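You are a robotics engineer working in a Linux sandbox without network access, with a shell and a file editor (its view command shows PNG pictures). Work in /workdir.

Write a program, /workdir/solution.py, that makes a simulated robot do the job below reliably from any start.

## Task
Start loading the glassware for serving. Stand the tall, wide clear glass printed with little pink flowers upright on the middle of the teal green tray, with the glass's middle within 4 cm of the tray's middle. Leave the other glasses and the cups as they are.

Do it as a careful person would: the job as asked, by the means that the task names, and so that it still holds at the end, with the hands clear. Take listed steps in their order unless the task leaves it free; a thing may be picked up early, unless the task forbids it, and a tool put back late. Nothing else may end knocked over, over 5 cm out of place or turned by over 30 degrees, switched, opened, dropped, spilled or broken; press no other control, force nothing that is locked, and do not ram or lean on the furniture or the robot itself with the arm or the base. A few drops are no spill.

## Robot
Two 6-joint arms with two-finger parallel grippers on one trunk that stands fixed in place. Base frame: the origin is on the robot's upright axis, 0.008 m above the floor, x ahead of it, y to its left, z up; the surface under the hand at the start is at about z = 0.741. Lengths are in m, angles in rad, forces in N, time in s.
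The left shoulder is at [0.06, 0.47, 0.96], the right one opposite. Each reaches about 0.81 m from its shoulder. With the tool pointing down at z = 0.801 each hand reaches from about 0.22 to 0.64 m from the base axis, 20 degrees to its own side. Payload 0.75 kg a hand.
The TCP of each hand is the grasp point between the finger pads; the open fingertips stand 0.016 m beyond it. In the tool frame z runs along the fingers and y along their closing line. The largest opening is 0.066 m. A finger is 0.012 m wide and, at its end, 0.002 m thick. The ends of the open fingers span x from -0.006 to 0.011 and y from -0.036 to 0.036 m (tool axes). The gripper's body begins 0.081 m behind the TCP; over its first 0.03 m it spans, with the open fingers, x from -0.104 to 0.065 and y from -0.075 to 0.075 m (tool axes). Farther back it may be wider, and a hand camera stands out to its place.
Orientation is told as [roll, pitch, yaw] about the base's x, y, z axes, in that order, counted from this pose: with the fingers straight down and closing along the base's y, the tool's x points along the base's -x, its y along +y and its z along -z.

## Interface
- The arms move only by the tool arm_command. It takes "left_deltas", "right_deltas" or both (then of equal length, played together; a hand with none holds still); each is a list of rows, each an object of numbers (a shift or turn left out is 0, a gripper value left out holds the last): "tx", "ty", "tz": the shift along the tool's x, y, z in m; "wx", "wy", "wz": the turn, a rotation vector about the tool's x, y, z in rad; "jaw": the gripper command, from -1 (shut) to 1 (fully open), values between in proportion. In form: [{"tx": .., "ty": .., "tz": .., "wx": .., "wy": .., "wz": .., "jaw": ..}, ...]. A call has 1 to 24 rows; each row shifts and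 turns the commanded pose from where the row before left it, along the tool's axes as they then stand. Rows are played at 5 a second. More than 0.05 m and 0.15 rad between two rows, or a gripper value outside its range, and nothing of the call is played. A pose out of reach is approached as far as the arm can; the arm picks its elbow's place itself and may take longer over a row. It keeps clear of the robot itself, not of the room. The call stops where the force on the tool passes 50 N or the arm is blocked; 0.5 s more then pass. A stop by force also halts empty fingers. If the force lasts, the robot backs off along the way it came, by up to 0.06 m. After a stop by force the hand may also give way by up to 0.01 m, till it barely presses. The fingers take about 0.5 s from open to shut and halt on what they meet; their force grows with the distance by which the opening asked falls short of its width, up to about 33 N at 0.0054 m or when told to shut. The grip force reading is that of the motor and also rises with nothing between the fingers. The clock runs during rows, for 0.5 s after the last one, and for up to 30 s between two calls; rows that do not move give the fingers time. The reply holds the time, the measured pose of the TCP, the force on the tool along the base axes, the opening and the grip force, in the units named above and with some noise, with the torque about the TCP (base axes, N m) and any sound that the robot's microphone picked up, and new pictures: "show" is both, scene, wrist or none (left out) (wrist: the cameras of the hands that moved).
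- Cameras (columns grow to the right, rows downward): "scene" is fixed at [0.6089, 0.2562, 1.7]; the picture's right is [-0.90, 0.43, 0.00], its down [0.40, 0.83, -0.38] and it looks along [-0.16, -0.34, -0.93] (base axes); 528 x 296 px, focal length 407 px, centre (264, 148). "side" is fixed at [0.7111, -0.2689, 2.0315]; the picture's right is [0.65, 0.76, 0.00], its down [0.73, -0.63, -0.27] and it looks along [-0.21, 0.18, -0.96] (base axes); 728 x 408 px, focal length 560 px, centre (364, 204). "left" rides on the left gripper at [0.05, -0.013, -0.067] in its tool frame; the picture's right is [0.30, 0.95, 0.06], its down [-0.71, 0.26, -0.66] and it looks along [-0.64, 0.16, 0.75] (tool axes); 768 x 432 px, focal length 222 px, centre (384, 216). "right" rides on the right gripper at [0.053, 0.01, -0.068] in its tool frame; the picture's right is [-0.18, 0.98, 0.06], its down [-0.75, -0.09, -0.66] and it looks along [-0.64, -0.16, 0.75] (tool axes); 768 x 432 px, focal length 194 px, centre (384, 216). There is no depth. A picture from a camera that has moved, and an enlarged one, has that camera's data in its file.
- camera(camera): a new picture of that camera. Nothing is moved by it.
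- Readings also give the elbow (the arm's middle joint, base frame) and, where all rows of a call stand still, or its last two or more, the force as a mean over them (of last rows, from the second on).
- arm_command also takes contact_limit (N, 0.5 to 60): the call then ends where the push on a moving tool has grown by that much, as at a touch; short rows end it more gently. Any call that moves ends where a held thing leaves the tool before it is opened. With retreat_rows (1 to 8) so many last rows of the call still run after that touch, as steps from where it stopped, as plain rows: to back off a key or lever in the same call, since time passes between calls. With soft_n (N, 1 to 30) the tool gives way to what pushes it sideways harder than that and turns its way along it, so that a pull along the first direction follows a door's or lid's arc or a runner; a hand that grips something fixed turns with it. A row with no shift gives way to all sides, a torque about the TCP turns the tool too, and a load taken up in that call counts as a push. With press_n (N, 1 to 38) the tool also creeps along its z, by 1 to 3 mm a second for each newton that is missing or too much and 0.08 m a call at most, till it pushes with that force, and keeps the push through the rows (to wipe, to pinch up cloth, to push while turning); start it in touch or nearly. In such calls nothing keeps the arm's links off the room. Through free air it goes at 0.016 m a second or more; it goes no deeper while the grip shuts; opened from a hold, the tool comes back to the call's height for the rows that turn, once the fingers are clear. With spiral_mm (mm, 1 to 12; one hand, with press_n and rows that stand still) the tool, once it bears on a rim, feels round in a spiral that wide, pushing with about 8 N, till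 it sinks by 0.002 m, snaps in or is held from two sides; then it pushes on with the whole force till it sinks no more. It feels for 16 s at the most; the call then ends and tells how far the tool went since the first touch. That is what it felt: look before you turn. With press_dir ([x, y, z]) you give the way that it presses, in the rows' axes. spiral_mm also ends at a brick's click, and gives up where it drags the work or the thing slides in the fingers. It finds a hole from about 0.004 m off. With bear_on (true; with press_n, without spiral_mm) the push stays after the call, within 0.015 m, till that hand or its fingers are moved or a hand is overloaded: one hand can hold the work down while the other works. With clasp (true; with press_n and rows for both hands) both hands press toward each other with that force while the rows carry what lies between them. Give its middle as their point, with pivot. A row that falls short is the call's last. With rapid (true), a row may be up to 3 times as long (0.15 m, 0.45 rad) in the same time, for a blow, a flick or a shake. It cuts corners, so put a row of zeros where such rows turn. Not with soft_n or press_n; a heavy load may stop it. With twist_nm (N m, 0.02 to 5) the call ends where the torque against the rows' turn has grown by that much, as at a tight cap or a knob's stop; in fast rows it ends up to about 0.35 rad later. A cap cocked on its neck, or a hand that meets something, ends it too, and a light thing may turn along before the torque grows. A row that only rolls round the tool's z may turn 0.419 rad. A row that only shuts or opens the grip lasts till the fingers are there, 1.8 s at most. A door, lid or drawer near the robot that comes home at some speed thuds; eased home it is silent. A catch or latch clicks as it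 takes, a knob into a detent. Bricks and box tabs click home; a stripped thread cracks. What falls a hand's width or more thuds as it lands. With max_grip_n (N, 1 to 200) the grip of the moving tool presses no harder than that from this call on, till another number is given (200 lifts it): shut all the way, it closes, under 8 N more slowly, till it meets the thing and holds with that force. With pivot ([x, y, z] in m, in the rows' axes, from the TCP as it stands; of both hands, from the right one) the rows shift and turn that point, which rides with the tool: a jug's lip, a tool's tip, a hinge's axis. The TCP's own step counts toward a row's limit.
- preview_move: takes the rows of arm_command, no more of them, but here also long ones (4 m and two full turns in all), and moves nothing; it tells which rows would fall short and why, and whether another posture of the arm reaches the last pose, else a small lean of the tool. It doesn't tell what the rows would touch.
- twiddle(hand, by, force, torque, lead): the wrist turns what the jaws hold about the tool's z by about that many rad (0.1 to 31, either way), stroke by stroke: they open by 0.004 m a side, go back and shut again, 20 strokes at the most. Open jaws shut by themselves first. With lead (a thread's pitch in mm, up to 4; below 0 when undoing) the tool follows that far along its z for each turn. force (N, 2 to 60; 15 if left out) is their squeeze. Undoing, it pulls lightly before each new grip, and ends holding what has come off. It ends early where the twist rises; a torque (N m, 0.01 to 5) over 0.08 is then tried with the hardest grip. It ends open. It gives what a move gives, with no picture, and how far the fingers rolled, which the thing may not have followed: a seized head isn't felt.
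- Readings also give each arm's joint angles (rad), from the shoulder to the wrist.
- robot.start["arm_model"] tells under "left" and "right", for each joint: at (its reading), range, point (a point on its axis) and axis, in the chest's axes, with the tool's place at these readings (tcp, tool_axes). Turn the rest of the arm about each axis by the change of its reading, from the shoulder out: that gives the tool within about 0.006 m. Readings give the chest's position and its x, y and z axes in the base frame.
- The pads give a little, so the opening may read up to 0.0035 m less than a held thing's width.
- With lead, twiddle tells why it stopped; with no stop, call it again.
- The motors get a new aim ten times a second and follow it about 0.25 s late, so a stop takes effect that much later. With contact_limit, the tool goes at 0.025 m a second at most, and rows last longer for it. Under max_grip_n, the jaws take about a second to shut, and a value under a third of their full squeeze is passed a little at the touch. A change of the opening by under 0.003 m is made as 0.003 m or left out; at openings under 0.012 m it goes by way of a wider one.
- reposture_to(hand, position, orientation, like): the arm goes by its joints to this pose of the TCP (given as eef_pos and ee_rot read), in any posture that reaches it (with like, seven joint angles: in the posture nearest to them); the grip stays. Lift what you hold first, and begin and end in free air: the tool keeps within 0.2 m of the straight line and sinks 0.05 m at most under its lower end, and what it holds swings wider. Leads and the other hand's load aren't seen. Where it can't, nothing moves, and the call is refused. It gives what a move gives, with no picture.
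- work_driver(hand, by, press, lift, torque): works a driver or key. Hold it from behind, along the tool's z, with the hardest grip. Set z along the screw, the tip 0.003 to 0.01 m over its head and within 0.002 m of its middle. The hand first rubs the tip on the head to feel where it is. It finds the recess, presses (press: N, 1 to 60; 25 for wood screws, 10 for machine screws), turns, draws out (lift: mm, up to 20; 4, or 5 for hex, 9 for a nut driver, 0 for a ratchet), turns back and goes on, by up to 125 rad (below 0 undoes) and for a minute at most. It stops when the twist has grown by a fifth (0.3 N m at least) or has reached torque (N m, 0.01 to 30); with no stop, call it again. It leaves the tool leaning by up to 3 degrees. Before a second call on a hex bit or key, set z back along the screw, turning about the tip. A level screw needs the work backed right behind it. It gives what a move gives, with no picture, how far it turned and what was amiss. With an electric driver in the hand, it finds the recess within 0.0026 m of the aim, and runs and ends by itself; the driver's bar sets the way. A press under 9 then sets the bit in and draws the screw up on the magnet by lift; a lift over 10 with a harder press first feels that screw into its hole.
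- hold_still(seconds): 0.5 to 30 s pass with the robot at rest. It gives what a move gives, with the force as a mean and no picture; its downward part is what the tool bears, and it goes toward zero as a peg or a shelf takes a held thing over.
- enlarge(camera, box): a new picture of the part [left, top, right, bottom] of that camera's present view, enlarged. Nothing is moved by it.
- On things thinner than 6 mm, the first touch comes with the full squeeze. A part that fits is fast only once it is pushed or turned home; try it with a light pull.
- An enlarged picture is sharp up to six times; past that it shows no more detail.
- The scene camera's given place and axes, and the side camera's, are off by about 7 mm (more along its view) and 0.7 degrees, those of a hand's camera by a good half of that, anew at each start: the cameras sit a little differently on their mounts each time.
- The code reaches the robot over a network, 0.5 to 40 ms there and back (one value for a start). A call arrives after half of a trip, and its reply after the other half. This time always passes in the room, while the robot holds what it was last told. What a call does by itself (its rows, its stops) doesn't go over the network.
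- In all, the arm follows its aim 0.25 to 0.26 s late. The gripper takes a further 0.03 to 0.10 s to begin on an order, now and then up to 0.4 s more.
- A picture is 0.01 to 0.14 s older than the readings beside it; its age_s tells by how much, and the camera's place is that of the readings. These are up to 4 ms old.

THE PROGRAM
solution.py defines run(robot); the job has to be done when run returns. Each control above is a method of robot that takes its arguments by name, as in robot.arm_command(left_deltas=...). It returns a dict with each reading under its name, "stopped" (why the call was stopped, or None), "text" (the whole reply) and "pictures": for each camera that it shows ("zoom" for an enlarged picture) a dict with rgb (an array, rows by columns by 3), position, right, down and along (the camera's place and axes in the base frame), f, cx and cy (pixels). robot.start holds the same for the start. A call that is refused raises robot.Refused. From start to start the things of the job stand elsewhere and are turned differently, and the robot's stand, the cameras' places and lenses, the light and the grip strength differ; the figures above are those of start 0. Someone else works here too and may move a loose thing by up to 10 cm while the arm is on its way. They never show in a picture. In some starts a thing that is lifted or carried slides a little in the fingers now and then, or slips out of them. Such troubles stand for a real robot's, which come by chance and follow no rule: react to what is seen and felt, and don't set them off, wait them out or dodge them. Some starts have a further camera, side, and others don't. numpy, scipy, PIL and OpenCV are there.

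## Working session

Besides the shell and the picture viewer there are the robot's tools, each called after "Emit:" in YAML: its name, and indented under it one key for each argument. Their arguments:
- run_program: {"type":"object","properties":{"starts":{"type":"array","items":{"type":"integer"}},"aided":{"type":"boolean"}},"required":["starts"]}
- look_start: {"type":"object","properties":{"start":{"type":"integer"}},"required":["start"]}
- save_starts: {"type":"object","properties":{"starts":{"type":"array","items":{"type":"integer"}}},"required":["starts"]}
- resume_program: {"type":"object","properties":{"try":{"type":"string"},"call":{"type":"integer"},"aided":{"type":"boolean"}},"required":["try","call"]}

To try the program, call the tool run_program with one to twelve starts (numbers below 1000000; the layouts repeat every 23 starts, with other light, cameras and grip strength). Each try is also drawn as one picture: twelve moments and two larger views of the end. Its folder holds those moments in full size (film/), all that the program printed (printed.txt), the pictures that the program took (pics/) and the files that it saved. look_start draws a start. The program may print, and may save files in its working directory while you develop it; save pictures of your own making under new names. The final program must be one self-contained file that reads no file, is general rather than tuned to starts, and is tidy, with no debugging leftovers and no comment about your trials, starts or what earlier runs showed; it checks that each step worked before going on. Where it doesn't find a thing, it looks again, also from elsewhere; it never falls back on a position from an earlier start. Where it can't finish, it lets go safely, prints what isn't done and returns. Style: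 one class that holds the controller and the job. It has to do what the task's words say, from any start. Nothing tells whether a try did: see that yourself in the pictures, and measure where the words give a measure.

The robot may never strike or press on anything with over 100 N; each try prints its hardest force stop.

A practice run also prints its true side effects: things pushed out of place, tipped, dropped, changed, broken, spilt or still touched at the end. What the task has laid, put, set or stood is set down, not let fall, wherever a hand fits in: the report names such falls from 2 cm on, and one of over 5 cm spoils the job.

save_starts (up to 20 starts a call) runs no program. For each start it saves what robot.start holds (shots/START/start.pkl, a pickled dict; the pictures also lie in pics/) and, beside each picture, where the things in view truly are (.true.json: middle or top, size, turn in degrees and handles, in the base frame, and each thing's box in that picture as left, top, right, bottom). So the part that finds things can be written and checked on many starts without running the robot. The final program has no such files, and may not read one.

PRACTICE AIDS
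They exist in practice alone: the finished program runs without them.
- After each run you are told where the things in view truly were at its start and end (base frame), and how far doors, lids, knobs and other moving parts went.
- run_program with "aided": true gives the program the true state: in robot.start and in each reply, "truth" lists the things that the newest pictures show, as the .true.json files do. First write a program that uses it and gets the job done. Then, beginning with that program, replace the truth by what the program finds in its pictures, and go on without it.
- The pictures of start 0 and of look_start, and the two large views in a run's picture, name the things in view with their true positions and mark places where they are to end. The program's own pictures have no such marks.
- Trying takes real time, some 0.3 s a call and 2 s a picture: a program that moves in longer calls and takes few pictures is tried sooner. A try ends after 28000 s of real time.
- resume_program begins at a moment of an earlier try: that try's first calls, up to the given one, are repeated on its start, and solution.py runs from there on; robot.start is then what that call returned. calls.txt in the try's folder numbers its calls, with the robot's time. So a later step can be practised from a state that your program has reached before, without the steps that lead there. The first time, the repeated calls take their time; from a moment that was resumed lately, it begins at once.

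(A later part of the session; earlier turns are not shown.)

Emit:
run_program:
  starts: [1000,1001,1002,1003,1004,1005,1006,1007,1008,1009,1010,1011]

```text
start 1000: the program ran to its end; ended at 63 s after 50 calls; force stops 0; side effects: none; picture: runs/023_start1000/film.png
truly, at the start (base frame, m): floral glass middle [0.392, -0.052, 0.813], turned 25.0 degrees; tray green top [0.648, 0.124, 0.75], turned 87.0 degrees; slim glass middle [0.385, -0.138, 0.819], turned -25.0 degrees; plain highball glass middle [0.342, 0.034, 0.817], turned -25.0 degrees; short glass middle [0.387, 0.104, 0.792], turned 100.0 degrees; short glass middle [0.409, 0.189, 0.792], turned 147.0 degrees; faceted glass middle [0.365, -0.241, 0.809], turned 37.0 degrees; plastic cup middle [0.309, -0.332, 0.799], turned -83.0 degrees; mint plastic cup middle [0.438, -0.314, 0.799], turned -115.0 degrees; short glass middle [0.396, 0.355, 0.792], turned 113.0 degrees; dimpled glass middle [0.517, 0.334, 0.789], turned 100.0 degrees; plastic cup middle [0.399, -0.405, 0.799], turned -75.0 degrees; pale grey plastic cup middle [0.504, -0.362, 0.799], turned 85.0 degrees; tray middle [0.623, -0.163, 0.757], turned 85.0 degrees; short glass middle [0.362, 0.463, 0.792], turned 119.0 degrees; dimpled glass middle [0.502, 0.43, 0.789], turned 100.0 degrees
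truly, at the end (base frame, m): floral glass middle [0.648, 0.122, 0.817], turned 18.0 degrees; tray green top [0.648, 0.124, 0.75], turned 87.0 degrees; plastic cup middle [0.309, -0.332, 0.799], turned -83.0 degrees; short glass middle [0.362, 0.463, 0.792], turned 119.0 degrees; short glass middle [0.396, 0.355, 0.792], turned 113.0 degrees; faceted glass middle [0.365, -0.241, 0.809], turned 37.0 degrees; plastic cup middle [0.399, -0.405, 0.799], turned -75.0 degrees; mint plastic cup middle [0.438, -0.314, 0.799], turned -115.0 degrees; slim glass middle [0.385, -0.138, 0.819], turned -25.0 degrees; short glass middle [0.409, 0.189, 0.792], turned 147.0 degrees; dimpled glass middle [0.449, 0.521, 0.789], turned 75.0 degrees; dimpled glass middle [0.502, 0.43, 0.789], turned 100.0 degrees; dimpled glass middle [0.517, 0.334, 0.789], turned 100.0 degrees; pale grey plastic cup middle [0.504, -0.362, 0.799], turned 85.0 degrees; navy plastic cup middle [0.48, -0.458, 0.799], turned -115.0 degrees; short glass middle [0.387, 0.104, 0.792], turned 100.0 degrees
The flowered glass stands 0.0 cm from the teal tray's middle.

start 1001: the program ran to its end; ended at 70 s after 51 calls; force stops 0; side effects: none; picture: runs/023_start1001/film.png
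truly, at the start (base frame, m): floral glass middle [0.359, -0.129, 0.794], turned 28.0 degrees; tray green top [0.606, 0.026, 0.73], turned 83.0 degrees; slim glass middle [0.34, -0.221, 0.8], turned -27.0 degrees; faceted glass middle [0.334, -0.294, 0.79], turned 48.0 degrees; short glass middle [0.384, 0.088, 0.773], turned 98.0 degrees; plain highball glass middle [0.302, -0.049, 0.799], turned -27.0 degrees; short glass middle [0.348, 0.019, 0.773], turned 98.0 degrees; short glass middle [0.383, 0.207, 0.773], turned 49.0 degrees; mint plastic cup middle [0.387, -0.398, 0.778], turned -117.0 degrees; plastic cup middle [0.282, -0.404, 0.778], turned -122.0 degrees; dimpled glass middle [0.485, 0.244, 0.769], turned 98.0 degrees; tray middle [0.575, -0.253, 0.737], turned 83.0 degrees; pale grey plastic cup middle [0.451, -0.447, 0.778], turned 83.0 degrees; short glass middle [0.374, 0.335, 0.773], turned 98.0 degrees; plastic cup middle [0.345, -0.487, 0.778], turned -77.0 degrees; dimpled glass middle [0.473, 0.34, 0.769], turned 98.0 degrees
truly, at the end (base frame, m): floral glass middle [0.597, 0.027, 0.798], turned 39.0 degrees; tray green top [0.606, 0.026, 0.73], turned 83.0 degrees; plastic cup middle [0.282, -0.404, 0.778], turned -122.0 degrees; faceted glass middle [0.334, -0.294, 0.79], turned 48.0 degrees; short glass middle [0.374, 0.335, 0.773], turned 98.0 degrees; slim glass middle [0.34, -0.221, 0.8], turned -27.0 degrees; dimpled glass middle [0.422, 0.432, 0.769], turned 73.0 degrees; mint plastic cup middle [0.387, -0.398, 0.778], turned -117.0 degrees; short glass middle [0.383, 0.207, 0.773], turned 49.0 degrees; plastic cup middle [0.345, -0.487, 0.778], turned -77.0 degrees; dimpled glass middle [0.473, 0.34, 0.769], turned 98.0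 degrees; coaster middle [0.316, 0.554, 0.729], turned 92.0 degrees; plain highball glass middle [0.302, -0.049, 0.799], turned -27.0 degrees; dimpled glass middle [0.485, 0.244, 0.769], turned 98.0 degrees; dimpled glass middle [0.523, 0.434, 0.769], turned 48.0 degrees; water jug middle [0.357, 0.69, 0.814], turned 53.0 degrees
The flowered glass stands 1.1 cm from the teal tray's middle.

start 1002: the program ran to its end; ended at 74 s after 58 calls; force stops 0; side effects: none; picture: runs/023_start1002/film.png
truly, at the start (base frame, m): floral glass middle [0.366, 0.203, 0.743], turned 75.0 degrees; tray green top [0.398, 0.48, 0.687], turned 134.0 degrees; short glass middle [0.226, 0.357, 0.724], turned 150.0 degrees; short glass middle [0.254, 0.291, 0.724], turned 150.0 degrees; tray middle [0.398, 0.48, 0.693], turned 134.0 degrees; plain highball glass middle [0.276, 0.219, 0.746], turned 25.0 degrees; dimpled glass middle [0.172, 0.518, 0.721], turned 150.0 degrees; dimpled glass middle [0.233, 0.593, 0.721], turned 75.0 degrees; slim glass middle [0.421, 0.148, 0.748], turned 25.0 degrees; tray middle [0.579, 0.298, 0.693], turned 134.0 degrees; dimpled glass middle [0.163, 0.657, 0.721], turned 150.0 degrees; dimpled glass middle [0.327, 0.712, 0.721], turned 110.0 degrees; faceted glass middle [0.47, 0.101, 0.739], turned 100.0 degrees; dimpled glass middle [0.231, 0.732, 0.721], turned 150.0 degrees; dimpled glass middle [0.057, 0.654, 0.721], turned 100.0 degrees
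truly, at the end (base frame, m): floral glass middle [0.405, 0.478, 0.746], turned 82.0 degrees; dimpled glass middle [0.163, 0.657, 0.721], turned 150.0 degrees; dimpled glass middle [0.233, 0.593, 0.721], turned 75.0 degrees; dimpled glass middle [0.231, 0.732, 0.721], turned 150.0 degrees; dimpled glass middle [0.057, 0.654, 0.721], turned 100.0 degrees; dimpled glass middle [0.172, 0.518, 0.721], turned 150.0 degrees; dimpled glass middle [0.327, 0.712, 0.721], turned 110.0 degrees; teaspoon middle [0.09, 0.772, 0.69], turned -136.0 degrees; sponge middle [0.213, 0.842, 0.699]; short glass middle [0.13, 0.42, 0.724], turned 138.0 degrees
The flowered glass stands 0.7 cm from the teal tray's middle.

start 1003: the program ran to its end; ended at 124 s after 82 calls; force stops 0; side effects: none; picture: runs/023_start1003/film.png
truly, at the start (base frame, m): floral glass middle [0.402, -0.029, 0.794], turned 31.0 degrees; tray green top [0.655, 0.16, 0.731], turned 90.0 degrees; slim glass middle [0.405, -0.117, 0.8], turned -22.0 degrees; short glass middle [0.391, 0.208, 0.773], turned 104.0 degrees; short glass middle [0.393, 0.122, 0.773], turned 103.0 degrees; short glass middle [0.396, 0.326, 0.773], turned 121.0 degrees; plain highball glass middle [0.353, 0.051, 0.798], turned -22.0 degrees; faceted glass middle [0.382, -0.209, 0.79], turned 93.0 degrees; dimpled glass middle [0.51, 0.357, 0.77], turned 103.0 degrees; mint plastic cup middle [0.467, -0.289, 0.779], turned -112.0 degrees; plastic cup middle [0.346, -0.326, 0.779], turned -67.0 degrees; dimpled glass middle [0.489, 0.452, 0.77], turned 103.0 degrees; dimpled glass middle [0.614, 0.365, 0.77], turned 28.0 degrees; short glass middle [0.33, 0.46, 0.773], turned 134.0 degrees;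 tray middle [0.655, 0.16, 0.738], turned 90.0 degrees; plastic cup middle [0.433, -0.381, 0.779], turned -72.0 degrees
truly, at the end (base frame, m): floral glass middle [0.648, 0.167, 0.798], turned 20.0 degrees; tray green top [0.655, 0.16, 0.731], turned 90.0 degrees; short glass middle [0.33, 0.46, 0.773], turned 134.0 degrees; water jug middle [0.344, 0.79, 0.814], turned 58.0 degrees; coaster middle [0.314, 0.652, 0.729], turned 97.0 degrees; dimpled glass middle [0.431, 0.539, 0.77], turned 78.0 degrees; plastic cup middle [0.346, -0.326, 0.779], turned -67.0 degrees; plastic cup middle [0.433, -0.381, 0.779], turned -72.0 degrees; coaster middle [0.455, 0.651, 0.729], turned 88.0 degrees; dimpled glass middle [0.489, 0.452, 0.77], turned 103.0 degrees; navy plastic cup middle [0.517, -0.429, 0.779], turned -112.0 degrees; short glass middle [0.396, 0.326, 0.773], turned 121.0 degrees; dimpled glass middle [0.531, 0.55, 0.77], turned 53.0 degrees
Setback: the glass's rim isn't where it was.
The flowered glass stands 1.0 cm from the teal tray's middle.

start 1004: the program ran to its end; ended at 74 s after 51 calls; force stops 0; side effects: none; picture: runs/023_start1004/film.png
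truly, at the start (base frame, m): floral glass middle [0.367, 0.226, 0.721], turned 68.0 degrees; tray green top [0.39, 0.498, 0.663], turned 136.0 degrees; short glass middle [0.25, 0.304, 0.702], turned 151.0 degrees; tray middle [0.39, 0.498, 0.669], turned 136.0 degrees; plain highball glass middle [0.273, 0.233, 0.725], turned 26.0 degrees; slim glass middle [0.418, 0.165, 0.726], turned 26.0 degrees; short glass middle [0.187, 0.375, 0.702], turned 178.0 degrees; faceted glass middle [0.467, 0.121, 0.717], turned 101.0 degrees; plastic cup middle [0.511, 0.015, 0.707], turned -72.0 degrees; dimpled glass middle [0.164, 0.526, 0.699], turned 151.0 degrees; dimpled glass middle [0.223, 0.6, 0.699], turned 76.0 degrees; short glass middle [0.111, 0.451, 0.702], turned 151.0 degrees; tray middle [0.57, 0.317, 0.669], turned 135.0 degrees; dimpled glass middle [0.294, 0.67, 0.699], turned 126.0 degrees; mint plastic cup middle [0.571, 0.102, 0.707], turned -64.0 degrees; plastic cup middle [0.612, 0.023, 0.707], turned -24.0 degrees
truly, at the end (base frame, m): floral glass middle [0.397, 0.495, 0.725], turned 69.0 degrees; tray green top [0.39, 0.498, 0.663], turned 136.0 degrees; dimpled glass middle [0.151, 0.663, 0.699], turned 151.0 degrees; dimpled glass middle [0.048, 0.658, 0.699], turned 101.0 degrees; dimpled glass middle [0.223, 0.6, 0.699], turned 76.0 degrees; dimpled glass middle [0.217, 0.738, 0.699], turned 151.0 degrees; dimpled glass middle [-0.006, 0.584, 0.699], turned 126.0 degrees; dimpled glass middle [0.164, 0.526, 0.699], turned 151.0 degrees; dimpled glass middle [0.294, 0.67, 0.699], turned 126.0 degrees; teaspoon middle [0.077, 0.774, 0.666], turned -135.0 degrees; short glass middle [0.111, 0.451, 0.702], turned 151.0 degrees
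The flowered glass stands 0.7 cm from the teal tray's middle.

start 1005: the program ran to its end; ended at 69 s after 52 calls; force stops 0; side effects: none; picture: runs/023_start1005/film.png
truly, at the start (base frame, m): floral glass middle [0.379, -0.042, 0.814], turned 13.0 degrees; tray green top [0.618, 0.136, 0.749], turned 86.0 degrees; slim glass middle [0.365, -0.128, 0.82], turned -23.0 degrees; faceted glass middle [0.363, -0.202, 0.809], turned 52.0 degrees; plain highball glass middle [0.316, 0.043, 0.818], turned -23.0 degrees; plastic cup middle [0.32, -0.286, 0.797], turned -108.0 degrees; short glass middle [0.359, 0.114, 0.792], turned 102.0 degrees; mint plastic cup middle [0.423, -0.303, 0.797], turned -113.0 degrees; short glass middle [0.391, 0.186, 0.792], turned 102.0 degrees; short glass middle [0.379, 0.317, 0.792], turned 112.0 degrees; pale grey plastic cup middle [0.491, -0.349, 0.797], turned 87.0 degrees; plastic cup middle [0.386, -0.395, 0.797], turned -73.0 degrees; tray middle [0.604, -0.146, 0.756], turned 86.0 degrees; dimpled glass middle [0.483, 0.349, 0.789], turned 102.0 degrees; short glass middle [0.32, 0.423, 0.792], turned 88.0 degrees; navy plastic cup middle [0.469, -0.446, 0.797], turned -113.0 degrees
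truly, at the end (base frame, m): floral glass middle [0.616, 0.137, 0.818], turned 3.0 degrees; tray green top [0.618, 0.136, 0.749], turned 86.0 degrees; short glass middle [0.32, 0.423, 0.792], turned 88.0 degrees; plastic cup middle [0.32, -0.286, 0.797], turned -108.0 degrees; short glass middle [0.379, 0.317, 0.792], turned 112.0 degrees; dimpled glass middle [0.409, 0.534, 0.789], turned 77.0 degrees; faceted glass middle [0.363, -0.202, 0.809], turned 52.0 degrees; dimpled glass middle [0.465, 0.445, 0.789], turned 102.0 degrees; plastic cup middle [0.386, -0.395, 0.797], turned -73.0 degrees; slim glass middle [0.365, -0.128, 0.82], turned -23.0 degrees; dimpled glass middle [0.483, 0.349, 0.789], turned 102.0 degrees; mint plastic cup middle [0.423, -0.303, 0.797], turned -113.0 degrees; coaster middle [0.294, 0.652, 0.748], turned 96.0 degrees; short glass middle [0.391, 0.186, 0.792], turned 102.0 degrees; dimpled glass middle [0.51, 0.543, 0.789], turned 52.0 degrees; coaster middle [0.436, 0.647, 0.748], turned 87.0 degrees
The flowered glass stands 0.2 cm from the teal tray's middle.

start 1006: the program ran to its end; ended at 78 s after 56 calls; force stops 0; side effects: none; picture: runs/023_start1006/film.png
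truly, at the start (base frame, m): floral glass middle [0.336, 0.858, 0.827], turned 121.0 degrees; tray green top [0.131, 1.093, 0.765], turned -180.0 degrees; plain highball glass middle [0.26, 0.797, 0.832], turned 72.0 degrees
truly, at the end (base frame, m): floral glass middle [0.136, 1.098, 0.832], turned 117.0 degrees
The flowered glass stands 0.8 cm from the teal tray's middle.

start 1007: the program ran to its end; ended at 72 s after 48 calls; force stops 0; side effects: none; picture: runs/023_start1007/film.png
truly, at the start (base frame, m): floral glass middle [0.492, -0.035, 0.824], turned 43.0 degrees; tray green top [0.708, 0.176, 0.76], turned 96.0 degrees; short glass middle [0.473, 0.186, 0.803], turned 112.0 degrees; short glass middle [0.453, 0.11, 0.803], turned 112.0 degrees; short glass middle [0.444, 0.303, 0.803], turned 117.0 degrees; plain highball glass middle [0.423, 0.031, 0.829], turned -13.0 degrees; short glass middle [0.347, 0.411, 0.803], turned 61.0 degrees; dimpled glass middle [0.537, 0.364, 0.8], turned 112.0 degrees; slim glass middle [0.501, -0.131, 0.831], turned -13.0 degrees; dimpled glass middle [0.502, 0.457, 0.8], turned 112.0 degrees; plastic cup middle [0.443, -0.291, 0.808], turned -66.0 degrees; faceted glass middle [0.512, -0.204, 0.82], turned 62.0 degrees; dimpled glass middle [0.641, 0.387, 0.8], turned 37.0 degrees; dimpled glass middle [0.431, 0.536, 0.8], turned 87.0 degrees; tray middle [0.708, 0.176, 0.767], turned 96.0 degrees; dimpled glass middle [0.624, 0.493, 0.8], turned 112.0 degrees
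truly, at the end (base frame, m): floral glass middle [0.702, 0.176, 0.829], turned 35.0 degrees; tray green top [0.708, 0.176, 0.76], turned 96.0 degrees; short glass middle [0.347, 0.411, 0.803], turned 61.0 degrees; dimpled glass middle [0.431, 0.536, 0.8], turned 87.0 degrees; coaster middle [0.296, 0.633, 0.759], turned 106.0 degrees; water jug middle [0.306, 0.777, 0.854], turned 67.0 degrees; dimpled glass middle [0.502, 0.457, 0.8], turned 112.0 degrees; coaster middle [0.439, 0.653, 0.759], turned 97.0 degrees; plastic cup middle [0.443, -0.291, 0.808], turned -66.0 degrees; dimpled glass middle [0.53, 0.562, 0.8], turned 62.0 degrees; short glass middle [0.444, 0.303, 0.803], turned 117.0 degrees; dimpled glass middle [0.537, 0.364, 0.8], turned 112.0 degrees
The flowered glass stands 0.2 cm from the teal tray's middle.

start 1008: the program ran to its end; ended at 74 s after 54 calls; force stops 0; side effects: none; picture: runs/023_start1008/film.png
truly, at the start (base frame, m): floral glass middle [0.383, -0.096, 0.809], turned 41.0 degrees; tray green top [0.613, 0.095, 0.745], turned 92.0 degrees; slim glass middle [0.383, -0.192, 0.815], turned -18.0 degrees; plain highball glass middle [0.319, -0.026, 0.814], turned -18.0 degrees; faceted glass middle [0.387, -0.284, 0.805], turned 50.0 degrees; short glass middle [0.355, 0.049, 0.788], turned 107.0 degrees; short glass middle [0.375, 0.162, 0.788], turned 105.0 degrees; plastic cup middle [0.322, -0.365, 0.792], turned -104.0 degrees; short glass middle [0.358, 0.275, 0.788], turned 107.0 degrees; mint plastic cup middle [0.457, -0.362, 0.792], turned -108.0 degrees; dimpled glass middle [0.458, 0.295, 0.785], turned 107.0 degrees; short glass middle [0.321, 0.375, 0.788], turned 102.0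 degrees; plastic cup middle [0.429, -0.458, 0.792], turned -68.0 degrees; pale grey plastic cup middle [0.529, -0.402, 0.792], turned 92.0 degrees; tray middle [0.624, -0.189, 0.752], turned 91.0 degrees; dimpled glass middle [0.432, 0.389, 0.785], turned 107.0 degrees
truly, at the end (base frame, m): floral glass middle [0.615, 0.09, 0.813], turned 76.0 degrees; tray green top [0.613, 0.095, 0.745], turned 92.0 degrees; dimpled glass middle [0.367, 0.474, 0.785], turned 82.0 degrees; short glass middle [0.321, 0.375, 0.788], turned 102.0 degrees; plastic cup middle [0.322, -0.365, 0.792], turned -104.0 degrees; plastic cup middle [0.429, -0.458, 0.792], turned -68.0 degrees; water jug middle [0.264, 0.722, 0.842], turned 62.0 degrees; coaster middle [0.242, 0.581, 0.744], turned 101.0 degrees; dimpled glass middle [0.432, 0.389, 0.785], turned 107.0 degrees; dimpled glass middle [0.467, 0.491, 0.785], turned 57.0 degrees; short glass middle [0.358, 0.275, 0.788], turned 107.0 degrees; coaster middle [0.384, 0.589, 0.744], turned 92.0 degrees; mint plastic cup middle [0.457, -0.362, 0.792], turned -108.0 degrees; navy plastic cup middle [0.517, -0.501, 0.792], turned -108.0 degrees; faceted glass middle [0.387, -0.284, 0.805], turned 50.0 degrees; dimpled glass middle [0.458, 0.295, 0.785], turned 107.0 degrees
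The flowered glass stands 0.5 cm from the teal tray's middle.

start 1009: the program ran to its end; ended at 88 s after 59 calls; force stops 0; side effects: none; picture: runs/023_start1009/film.png
truly, at the start (base frame, m): floral glass middle [0.385, -0.071, 0.797], turned 27.0 degrees; tray green top [0.625, 0.127, 0.736], turned 92.0 degrees; short glass middle [0.388, 0.178, 0.777], turned 83.0 degrees; short glass middle [0.344, 0.085, 0.777], turned 55.0 degrees; short glass middle [0.359, 0.278, 0.777], turned 75.0 degrees; plain highball glass middle [0.33, 0.004, 0.801], turned -18.0 degrees; dimpled glass middle [0.468, 0.321, 0.774], turned 107.0 degrees; slim glass middle [0.392, -0.161, 0.803], turned -18.0 degrees; faceted glass middle [0.397, -0.234, 0.793], turned 57.0 degrees; short glass middle [0.299, 0.388, 0.777], turned 122.0 degrees; dimpled glass middle [0.442, 0.415, 0.774], turned 107.0 degrees; dimpled glass middle [0.596, 0.33, 0.774], turned 33.0 degrees; plastic cup middle [0.337, -0.351, 0.782], turned -137.0 degrees; tray middle [0.625, 0.127, 0.743], turned 92.0 degrees; mint plastic cup middle [0.465, -0.329, 0.782], turned -108.0 degrees; dimpled glass middle [0.563, 0.44, 0.774], turned 107.0 degrees
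truly, at the end (base frame, m): floral glass middle [0.633, 0.123, 0.801], turned 23.0 degrees; tray green top [0.625, 0.127, 0.736], turned 92.0 degrees; water jug middle [0.275, 0.744, 0.825], turned 62.0 degrees; coaster middle [0.254, 0.604, 0.735], turned 101.0 degrees; dimpled glass middle [0.378, 0.498, 0.774], turned 82.0 degrees; short glass middle [0.299, 0.388, 0.777], turned 122.0 degrees; coaster middle [0.395, 0.612, 0.735], turned 92.0 degrees; plastic cup middle [0.337, -0.351, 0.782], turned -137.0 degrees; plastic cup middle [0.437, -0.423, 0.782], turned -68.0 degrees; dimpled glass middle [0.477, 0.515, 0.774], turned 57.0 degrees; dimpled glass middle [0.442, 0.415, 0.774], turned 107.0 degrees; navy plastic cup middle [0.524, -0.467, 0.782], turned -108.0 degrees; short glass middle [0.359, 0.278, 0.777], turned 75.0 degrees
The flowered glass stands 0.9 cm from the teal tray's middle.

start 1010: the program ran to its end; ended at 89 s after 62 calls; force stops 1, the hardest at 50 N; side effects: none; picture: runs/023_start1010/film.png
truly, at the start (base frame, m): floral glass middle [0.409, -0.093, 0.714], turned 35.0 degrees; tray green top [0.609, 0.084, 0.656], turned 92.0 degrees; slim glass middle [0.408, -0.172, 0.72], turned -17.0 degrees; faceted glass middle [0.414, -0.237, 0.711], turned 58.0 degrees; plain highball glass middle [0.349, -0.027, 0.718], turned -17.0 degrees; mint plastic cup middle [0.475, -0.32, 0.698], turned -107.0 degrees; plastic cup middle [0.372, -0.328, 0.698], turned -71.0 degrees; short glass middle [0.4, 0.129, 0.695], turned 114.0 degrees; short glass middle [0.372, 0.227, 0.695], turned 97.0 degrees; short glass middle [0.38, 0.04, 0.695], turned 108.0 degrees; pale grey plastic cup middle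 [0.539, -0.354, 0.698], turned 93.0 degrees; dimpled glass middle [0.467, 0.257, 0.692], turned 108.0 degrees; tray middle [0.619, -0.165, 0.662], turned 92.0 degrees; plastic cup middle [0.452, -0.404, 0.698], turned -67.0 degrees; short glass middle [0.356, 0.321, 0.695], turned 108.0 degrees; dimpled glass middle [0.442, 0.339, 0.692], turned 108.0 degrees
truly, at the end (base frame, m): floral glass middle [0.622, 0.085, 0.718], turned 62.0 degrees; tray green top [0.611, 0.082, 0.656], turned 92.0 degrees; water jug middle [0.289, 0.629, 0.736], turned 63.0 degrees; coaster middle [0.272, 0.505, 0.656], turned 102.0 degrees; dimpled glass middle [0.384, 0.413, 0.692], turned 83.0 degrees; plastic cup middle [0.372, -0.328, 0.698], turned -71.0 degrees; plastic cup middle [0.452, -0.404, 0.698], turned -67.0 degrees; coaster middle [0.397, 0.514, 0.656], turned 93.0 degrees
The flowered glass stands 1.2 cm from the teal tray's middle.

start 1011: the program ran to its end; ended at 67 s after 53 calls; force stops 0; side effects: none; picture: runs/023_start1011/film.png
truly, at the start (base frame, m): floral glass middle [0.406, -0.069, 0.716], turned 32.0 degrees; tray green top [0.61, 0.12, 0.66], turned 92.0 degrees; short glass middle [0.375, 0.137, 0.697], turned 93.0 degrees; short glass middle [0.377, 0.244, 0.697], turned 135.0 degrees; short glass middle [0.382, 0.067, 0.697], turned 109.0 degrees; dimpled glass middle [0.467, 0.287, 0.694], turned 109.0 degrees; slim glass middle [0.414, -0.147, 0.721], turned -16.0 degrees; plain highball glass middle [0.353, -0.001, 0.72], turned -16.0 degrees; short glass middle [0.355, 0.351, 0.697], turned 109.0 degrees; faceted glass middle [0.42, -0.212, 0.712], turned 59.0 degrees; dimpled glass middle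 [0.441, 0.37, 0.694], turned 109.0 degrees; dimpled glass middle [0.56, 0.303, 0.694], turned 34.0 degrees; plastic cup middle [0.411, -0.294, 0.704], turned -106.0 degrees; dimpled glass middle [0.381, 0.444, 0.694], turned 84.0 degrees; mint plastic cup middle [0.484, -0.295, 0.704], turned -106.0 degrees; tray middle [0.61, 0.12, 0.666], turned 92.0 degrees
truly, at the end (base frame, m): floral glass middle [0.614, 0.121, 0.72], turned 44.0 degrees; tray green top [0.61, 0.12, 0.66], turned 92.0 degrees; short glass middle [0.355, 0.351, 0.697], turned 109.0 degrees; dimpled glass middle [0.381, 0.444, 0.694], turned 84.0 degrees; short glass middle [0.377, 0.244, 0.697], turned 135.0 degrees; dimpled glass middle [0.441, 0.37, 0.694], turned 109.0 degrees
The flowered glass stands 0.4 cm from the teal tray's middle.
```

View /workdir/runs/023_start1003/film.png

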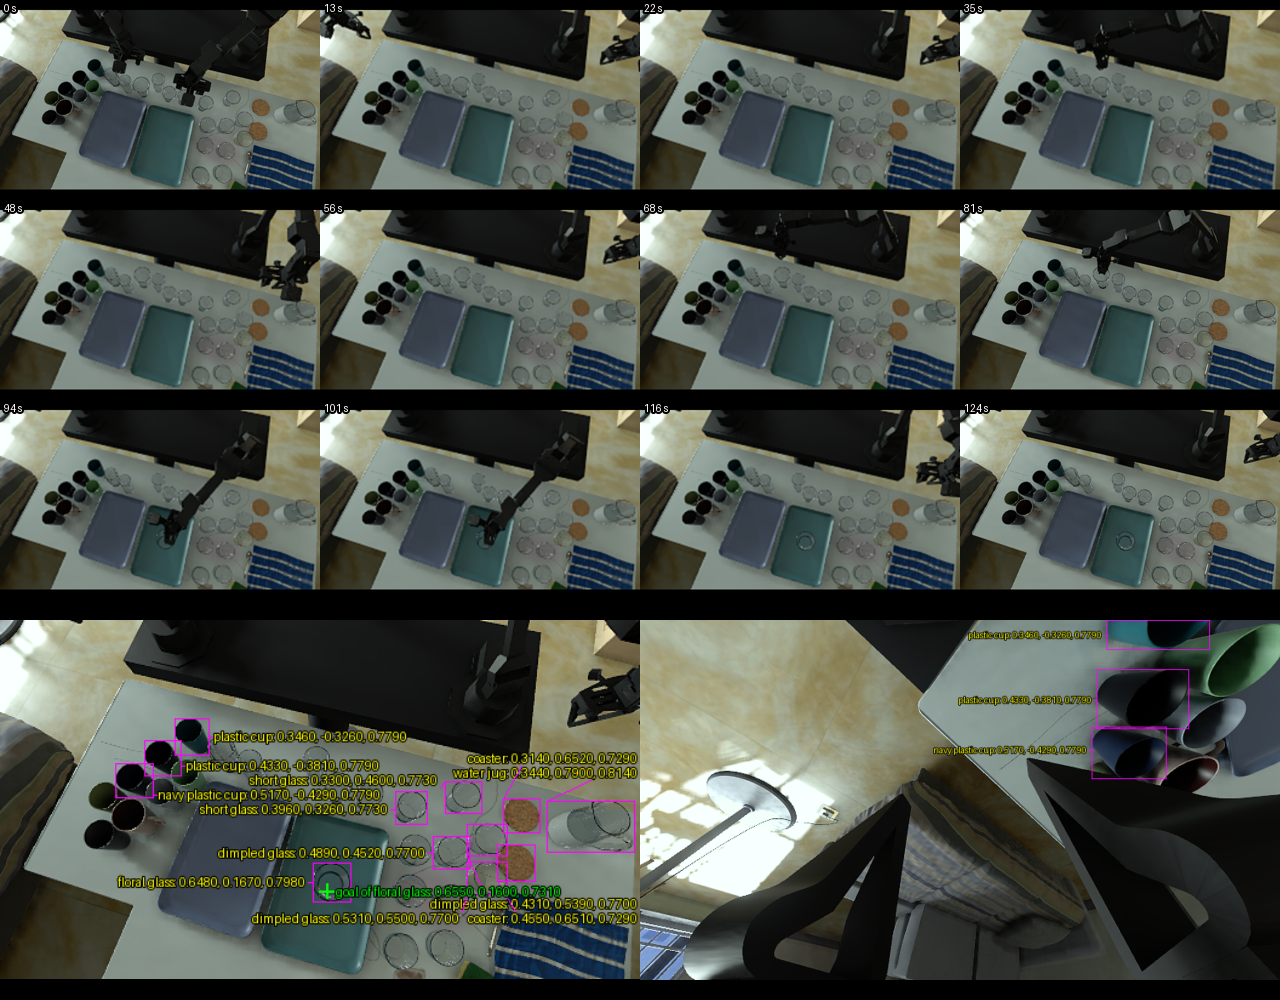

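View /workdir/runs/023_start1010/film.png

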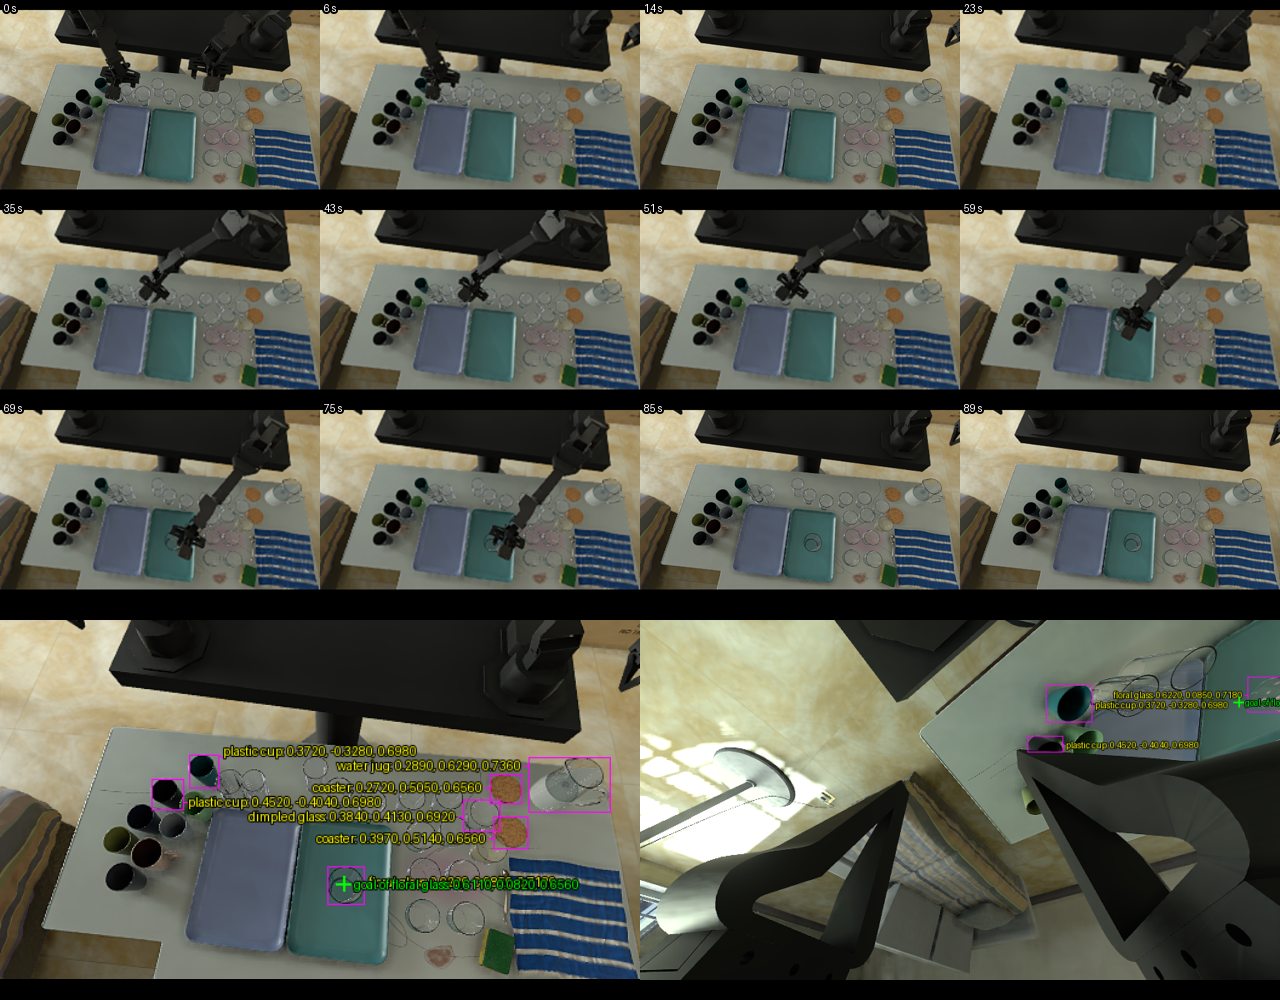

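```bash
cd /workdir && ls runs/023_start1010 runs/023_start1010/film && cut -c1-170 runs/023_start1010/calls.txt | sed -n 14,62p; cmp core.py solution.py && echo same
```

```text
runs/023_start1010:
calls.txt
film
film.png
pics
printed.txt
solution.py

runs/023_start1010/film:
00_0s.png
01_6s.png
02_14s.png
03_23s.png
04_35s.png
05_43s.png
06_51s.png
07_59s.png
08_69s.png
09_75s.png
10_85s.png
11_89s.png
14 30.5 s arm_command
15 30.5 s camera
16 32.3 s arm_command
17 32.4 s camera
18 34.8 s arm_command
19 34.8 s camera
20 36.2 s arm_command
21 36.2 s camera
22 43.3 s arm_command
23 43.3 s camera
24 43.8 s camera
25 44.1 s camera
26 47.5 s arm_command
27 47.5 s camera
28 51.3 s arm_command
29 51.4 s camera
30 54.4 s arm_command
31 54.4 s camera
32 56.0 s arm_command
33 56.0 s camera
34 58.5 s arm_command
35 58.5 s camera
36 60.4 s arm_command
37 60.4 s camera
38 62.9 s arm_command
39 62.9 s camera
40 63.4 s camera
41 63.7 s camera
42 65.5 s arm_command
43 66.2 s arm_command
44 66.9 s arm_command
45 67.7 s arm_command
46 68.5 s arm_command
47 69.2 s arm_command
48 70.2 s arm_command
49 70.9 s arm_command
50 71.7 s arm_command
51 75.0 s arm_command
52 77.2 s arm_command
53 78.5 s arm_command
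54 83.9 s arm_command
55 85.2 s arm_command
56 85.2 s camera
57 85.5 s camera
58 86.5 s enlarge
59 87.0 s enlarge
60 87.5 s enlarge
61 88.0 s enlarge
62 89.5 s enlarge
same
```

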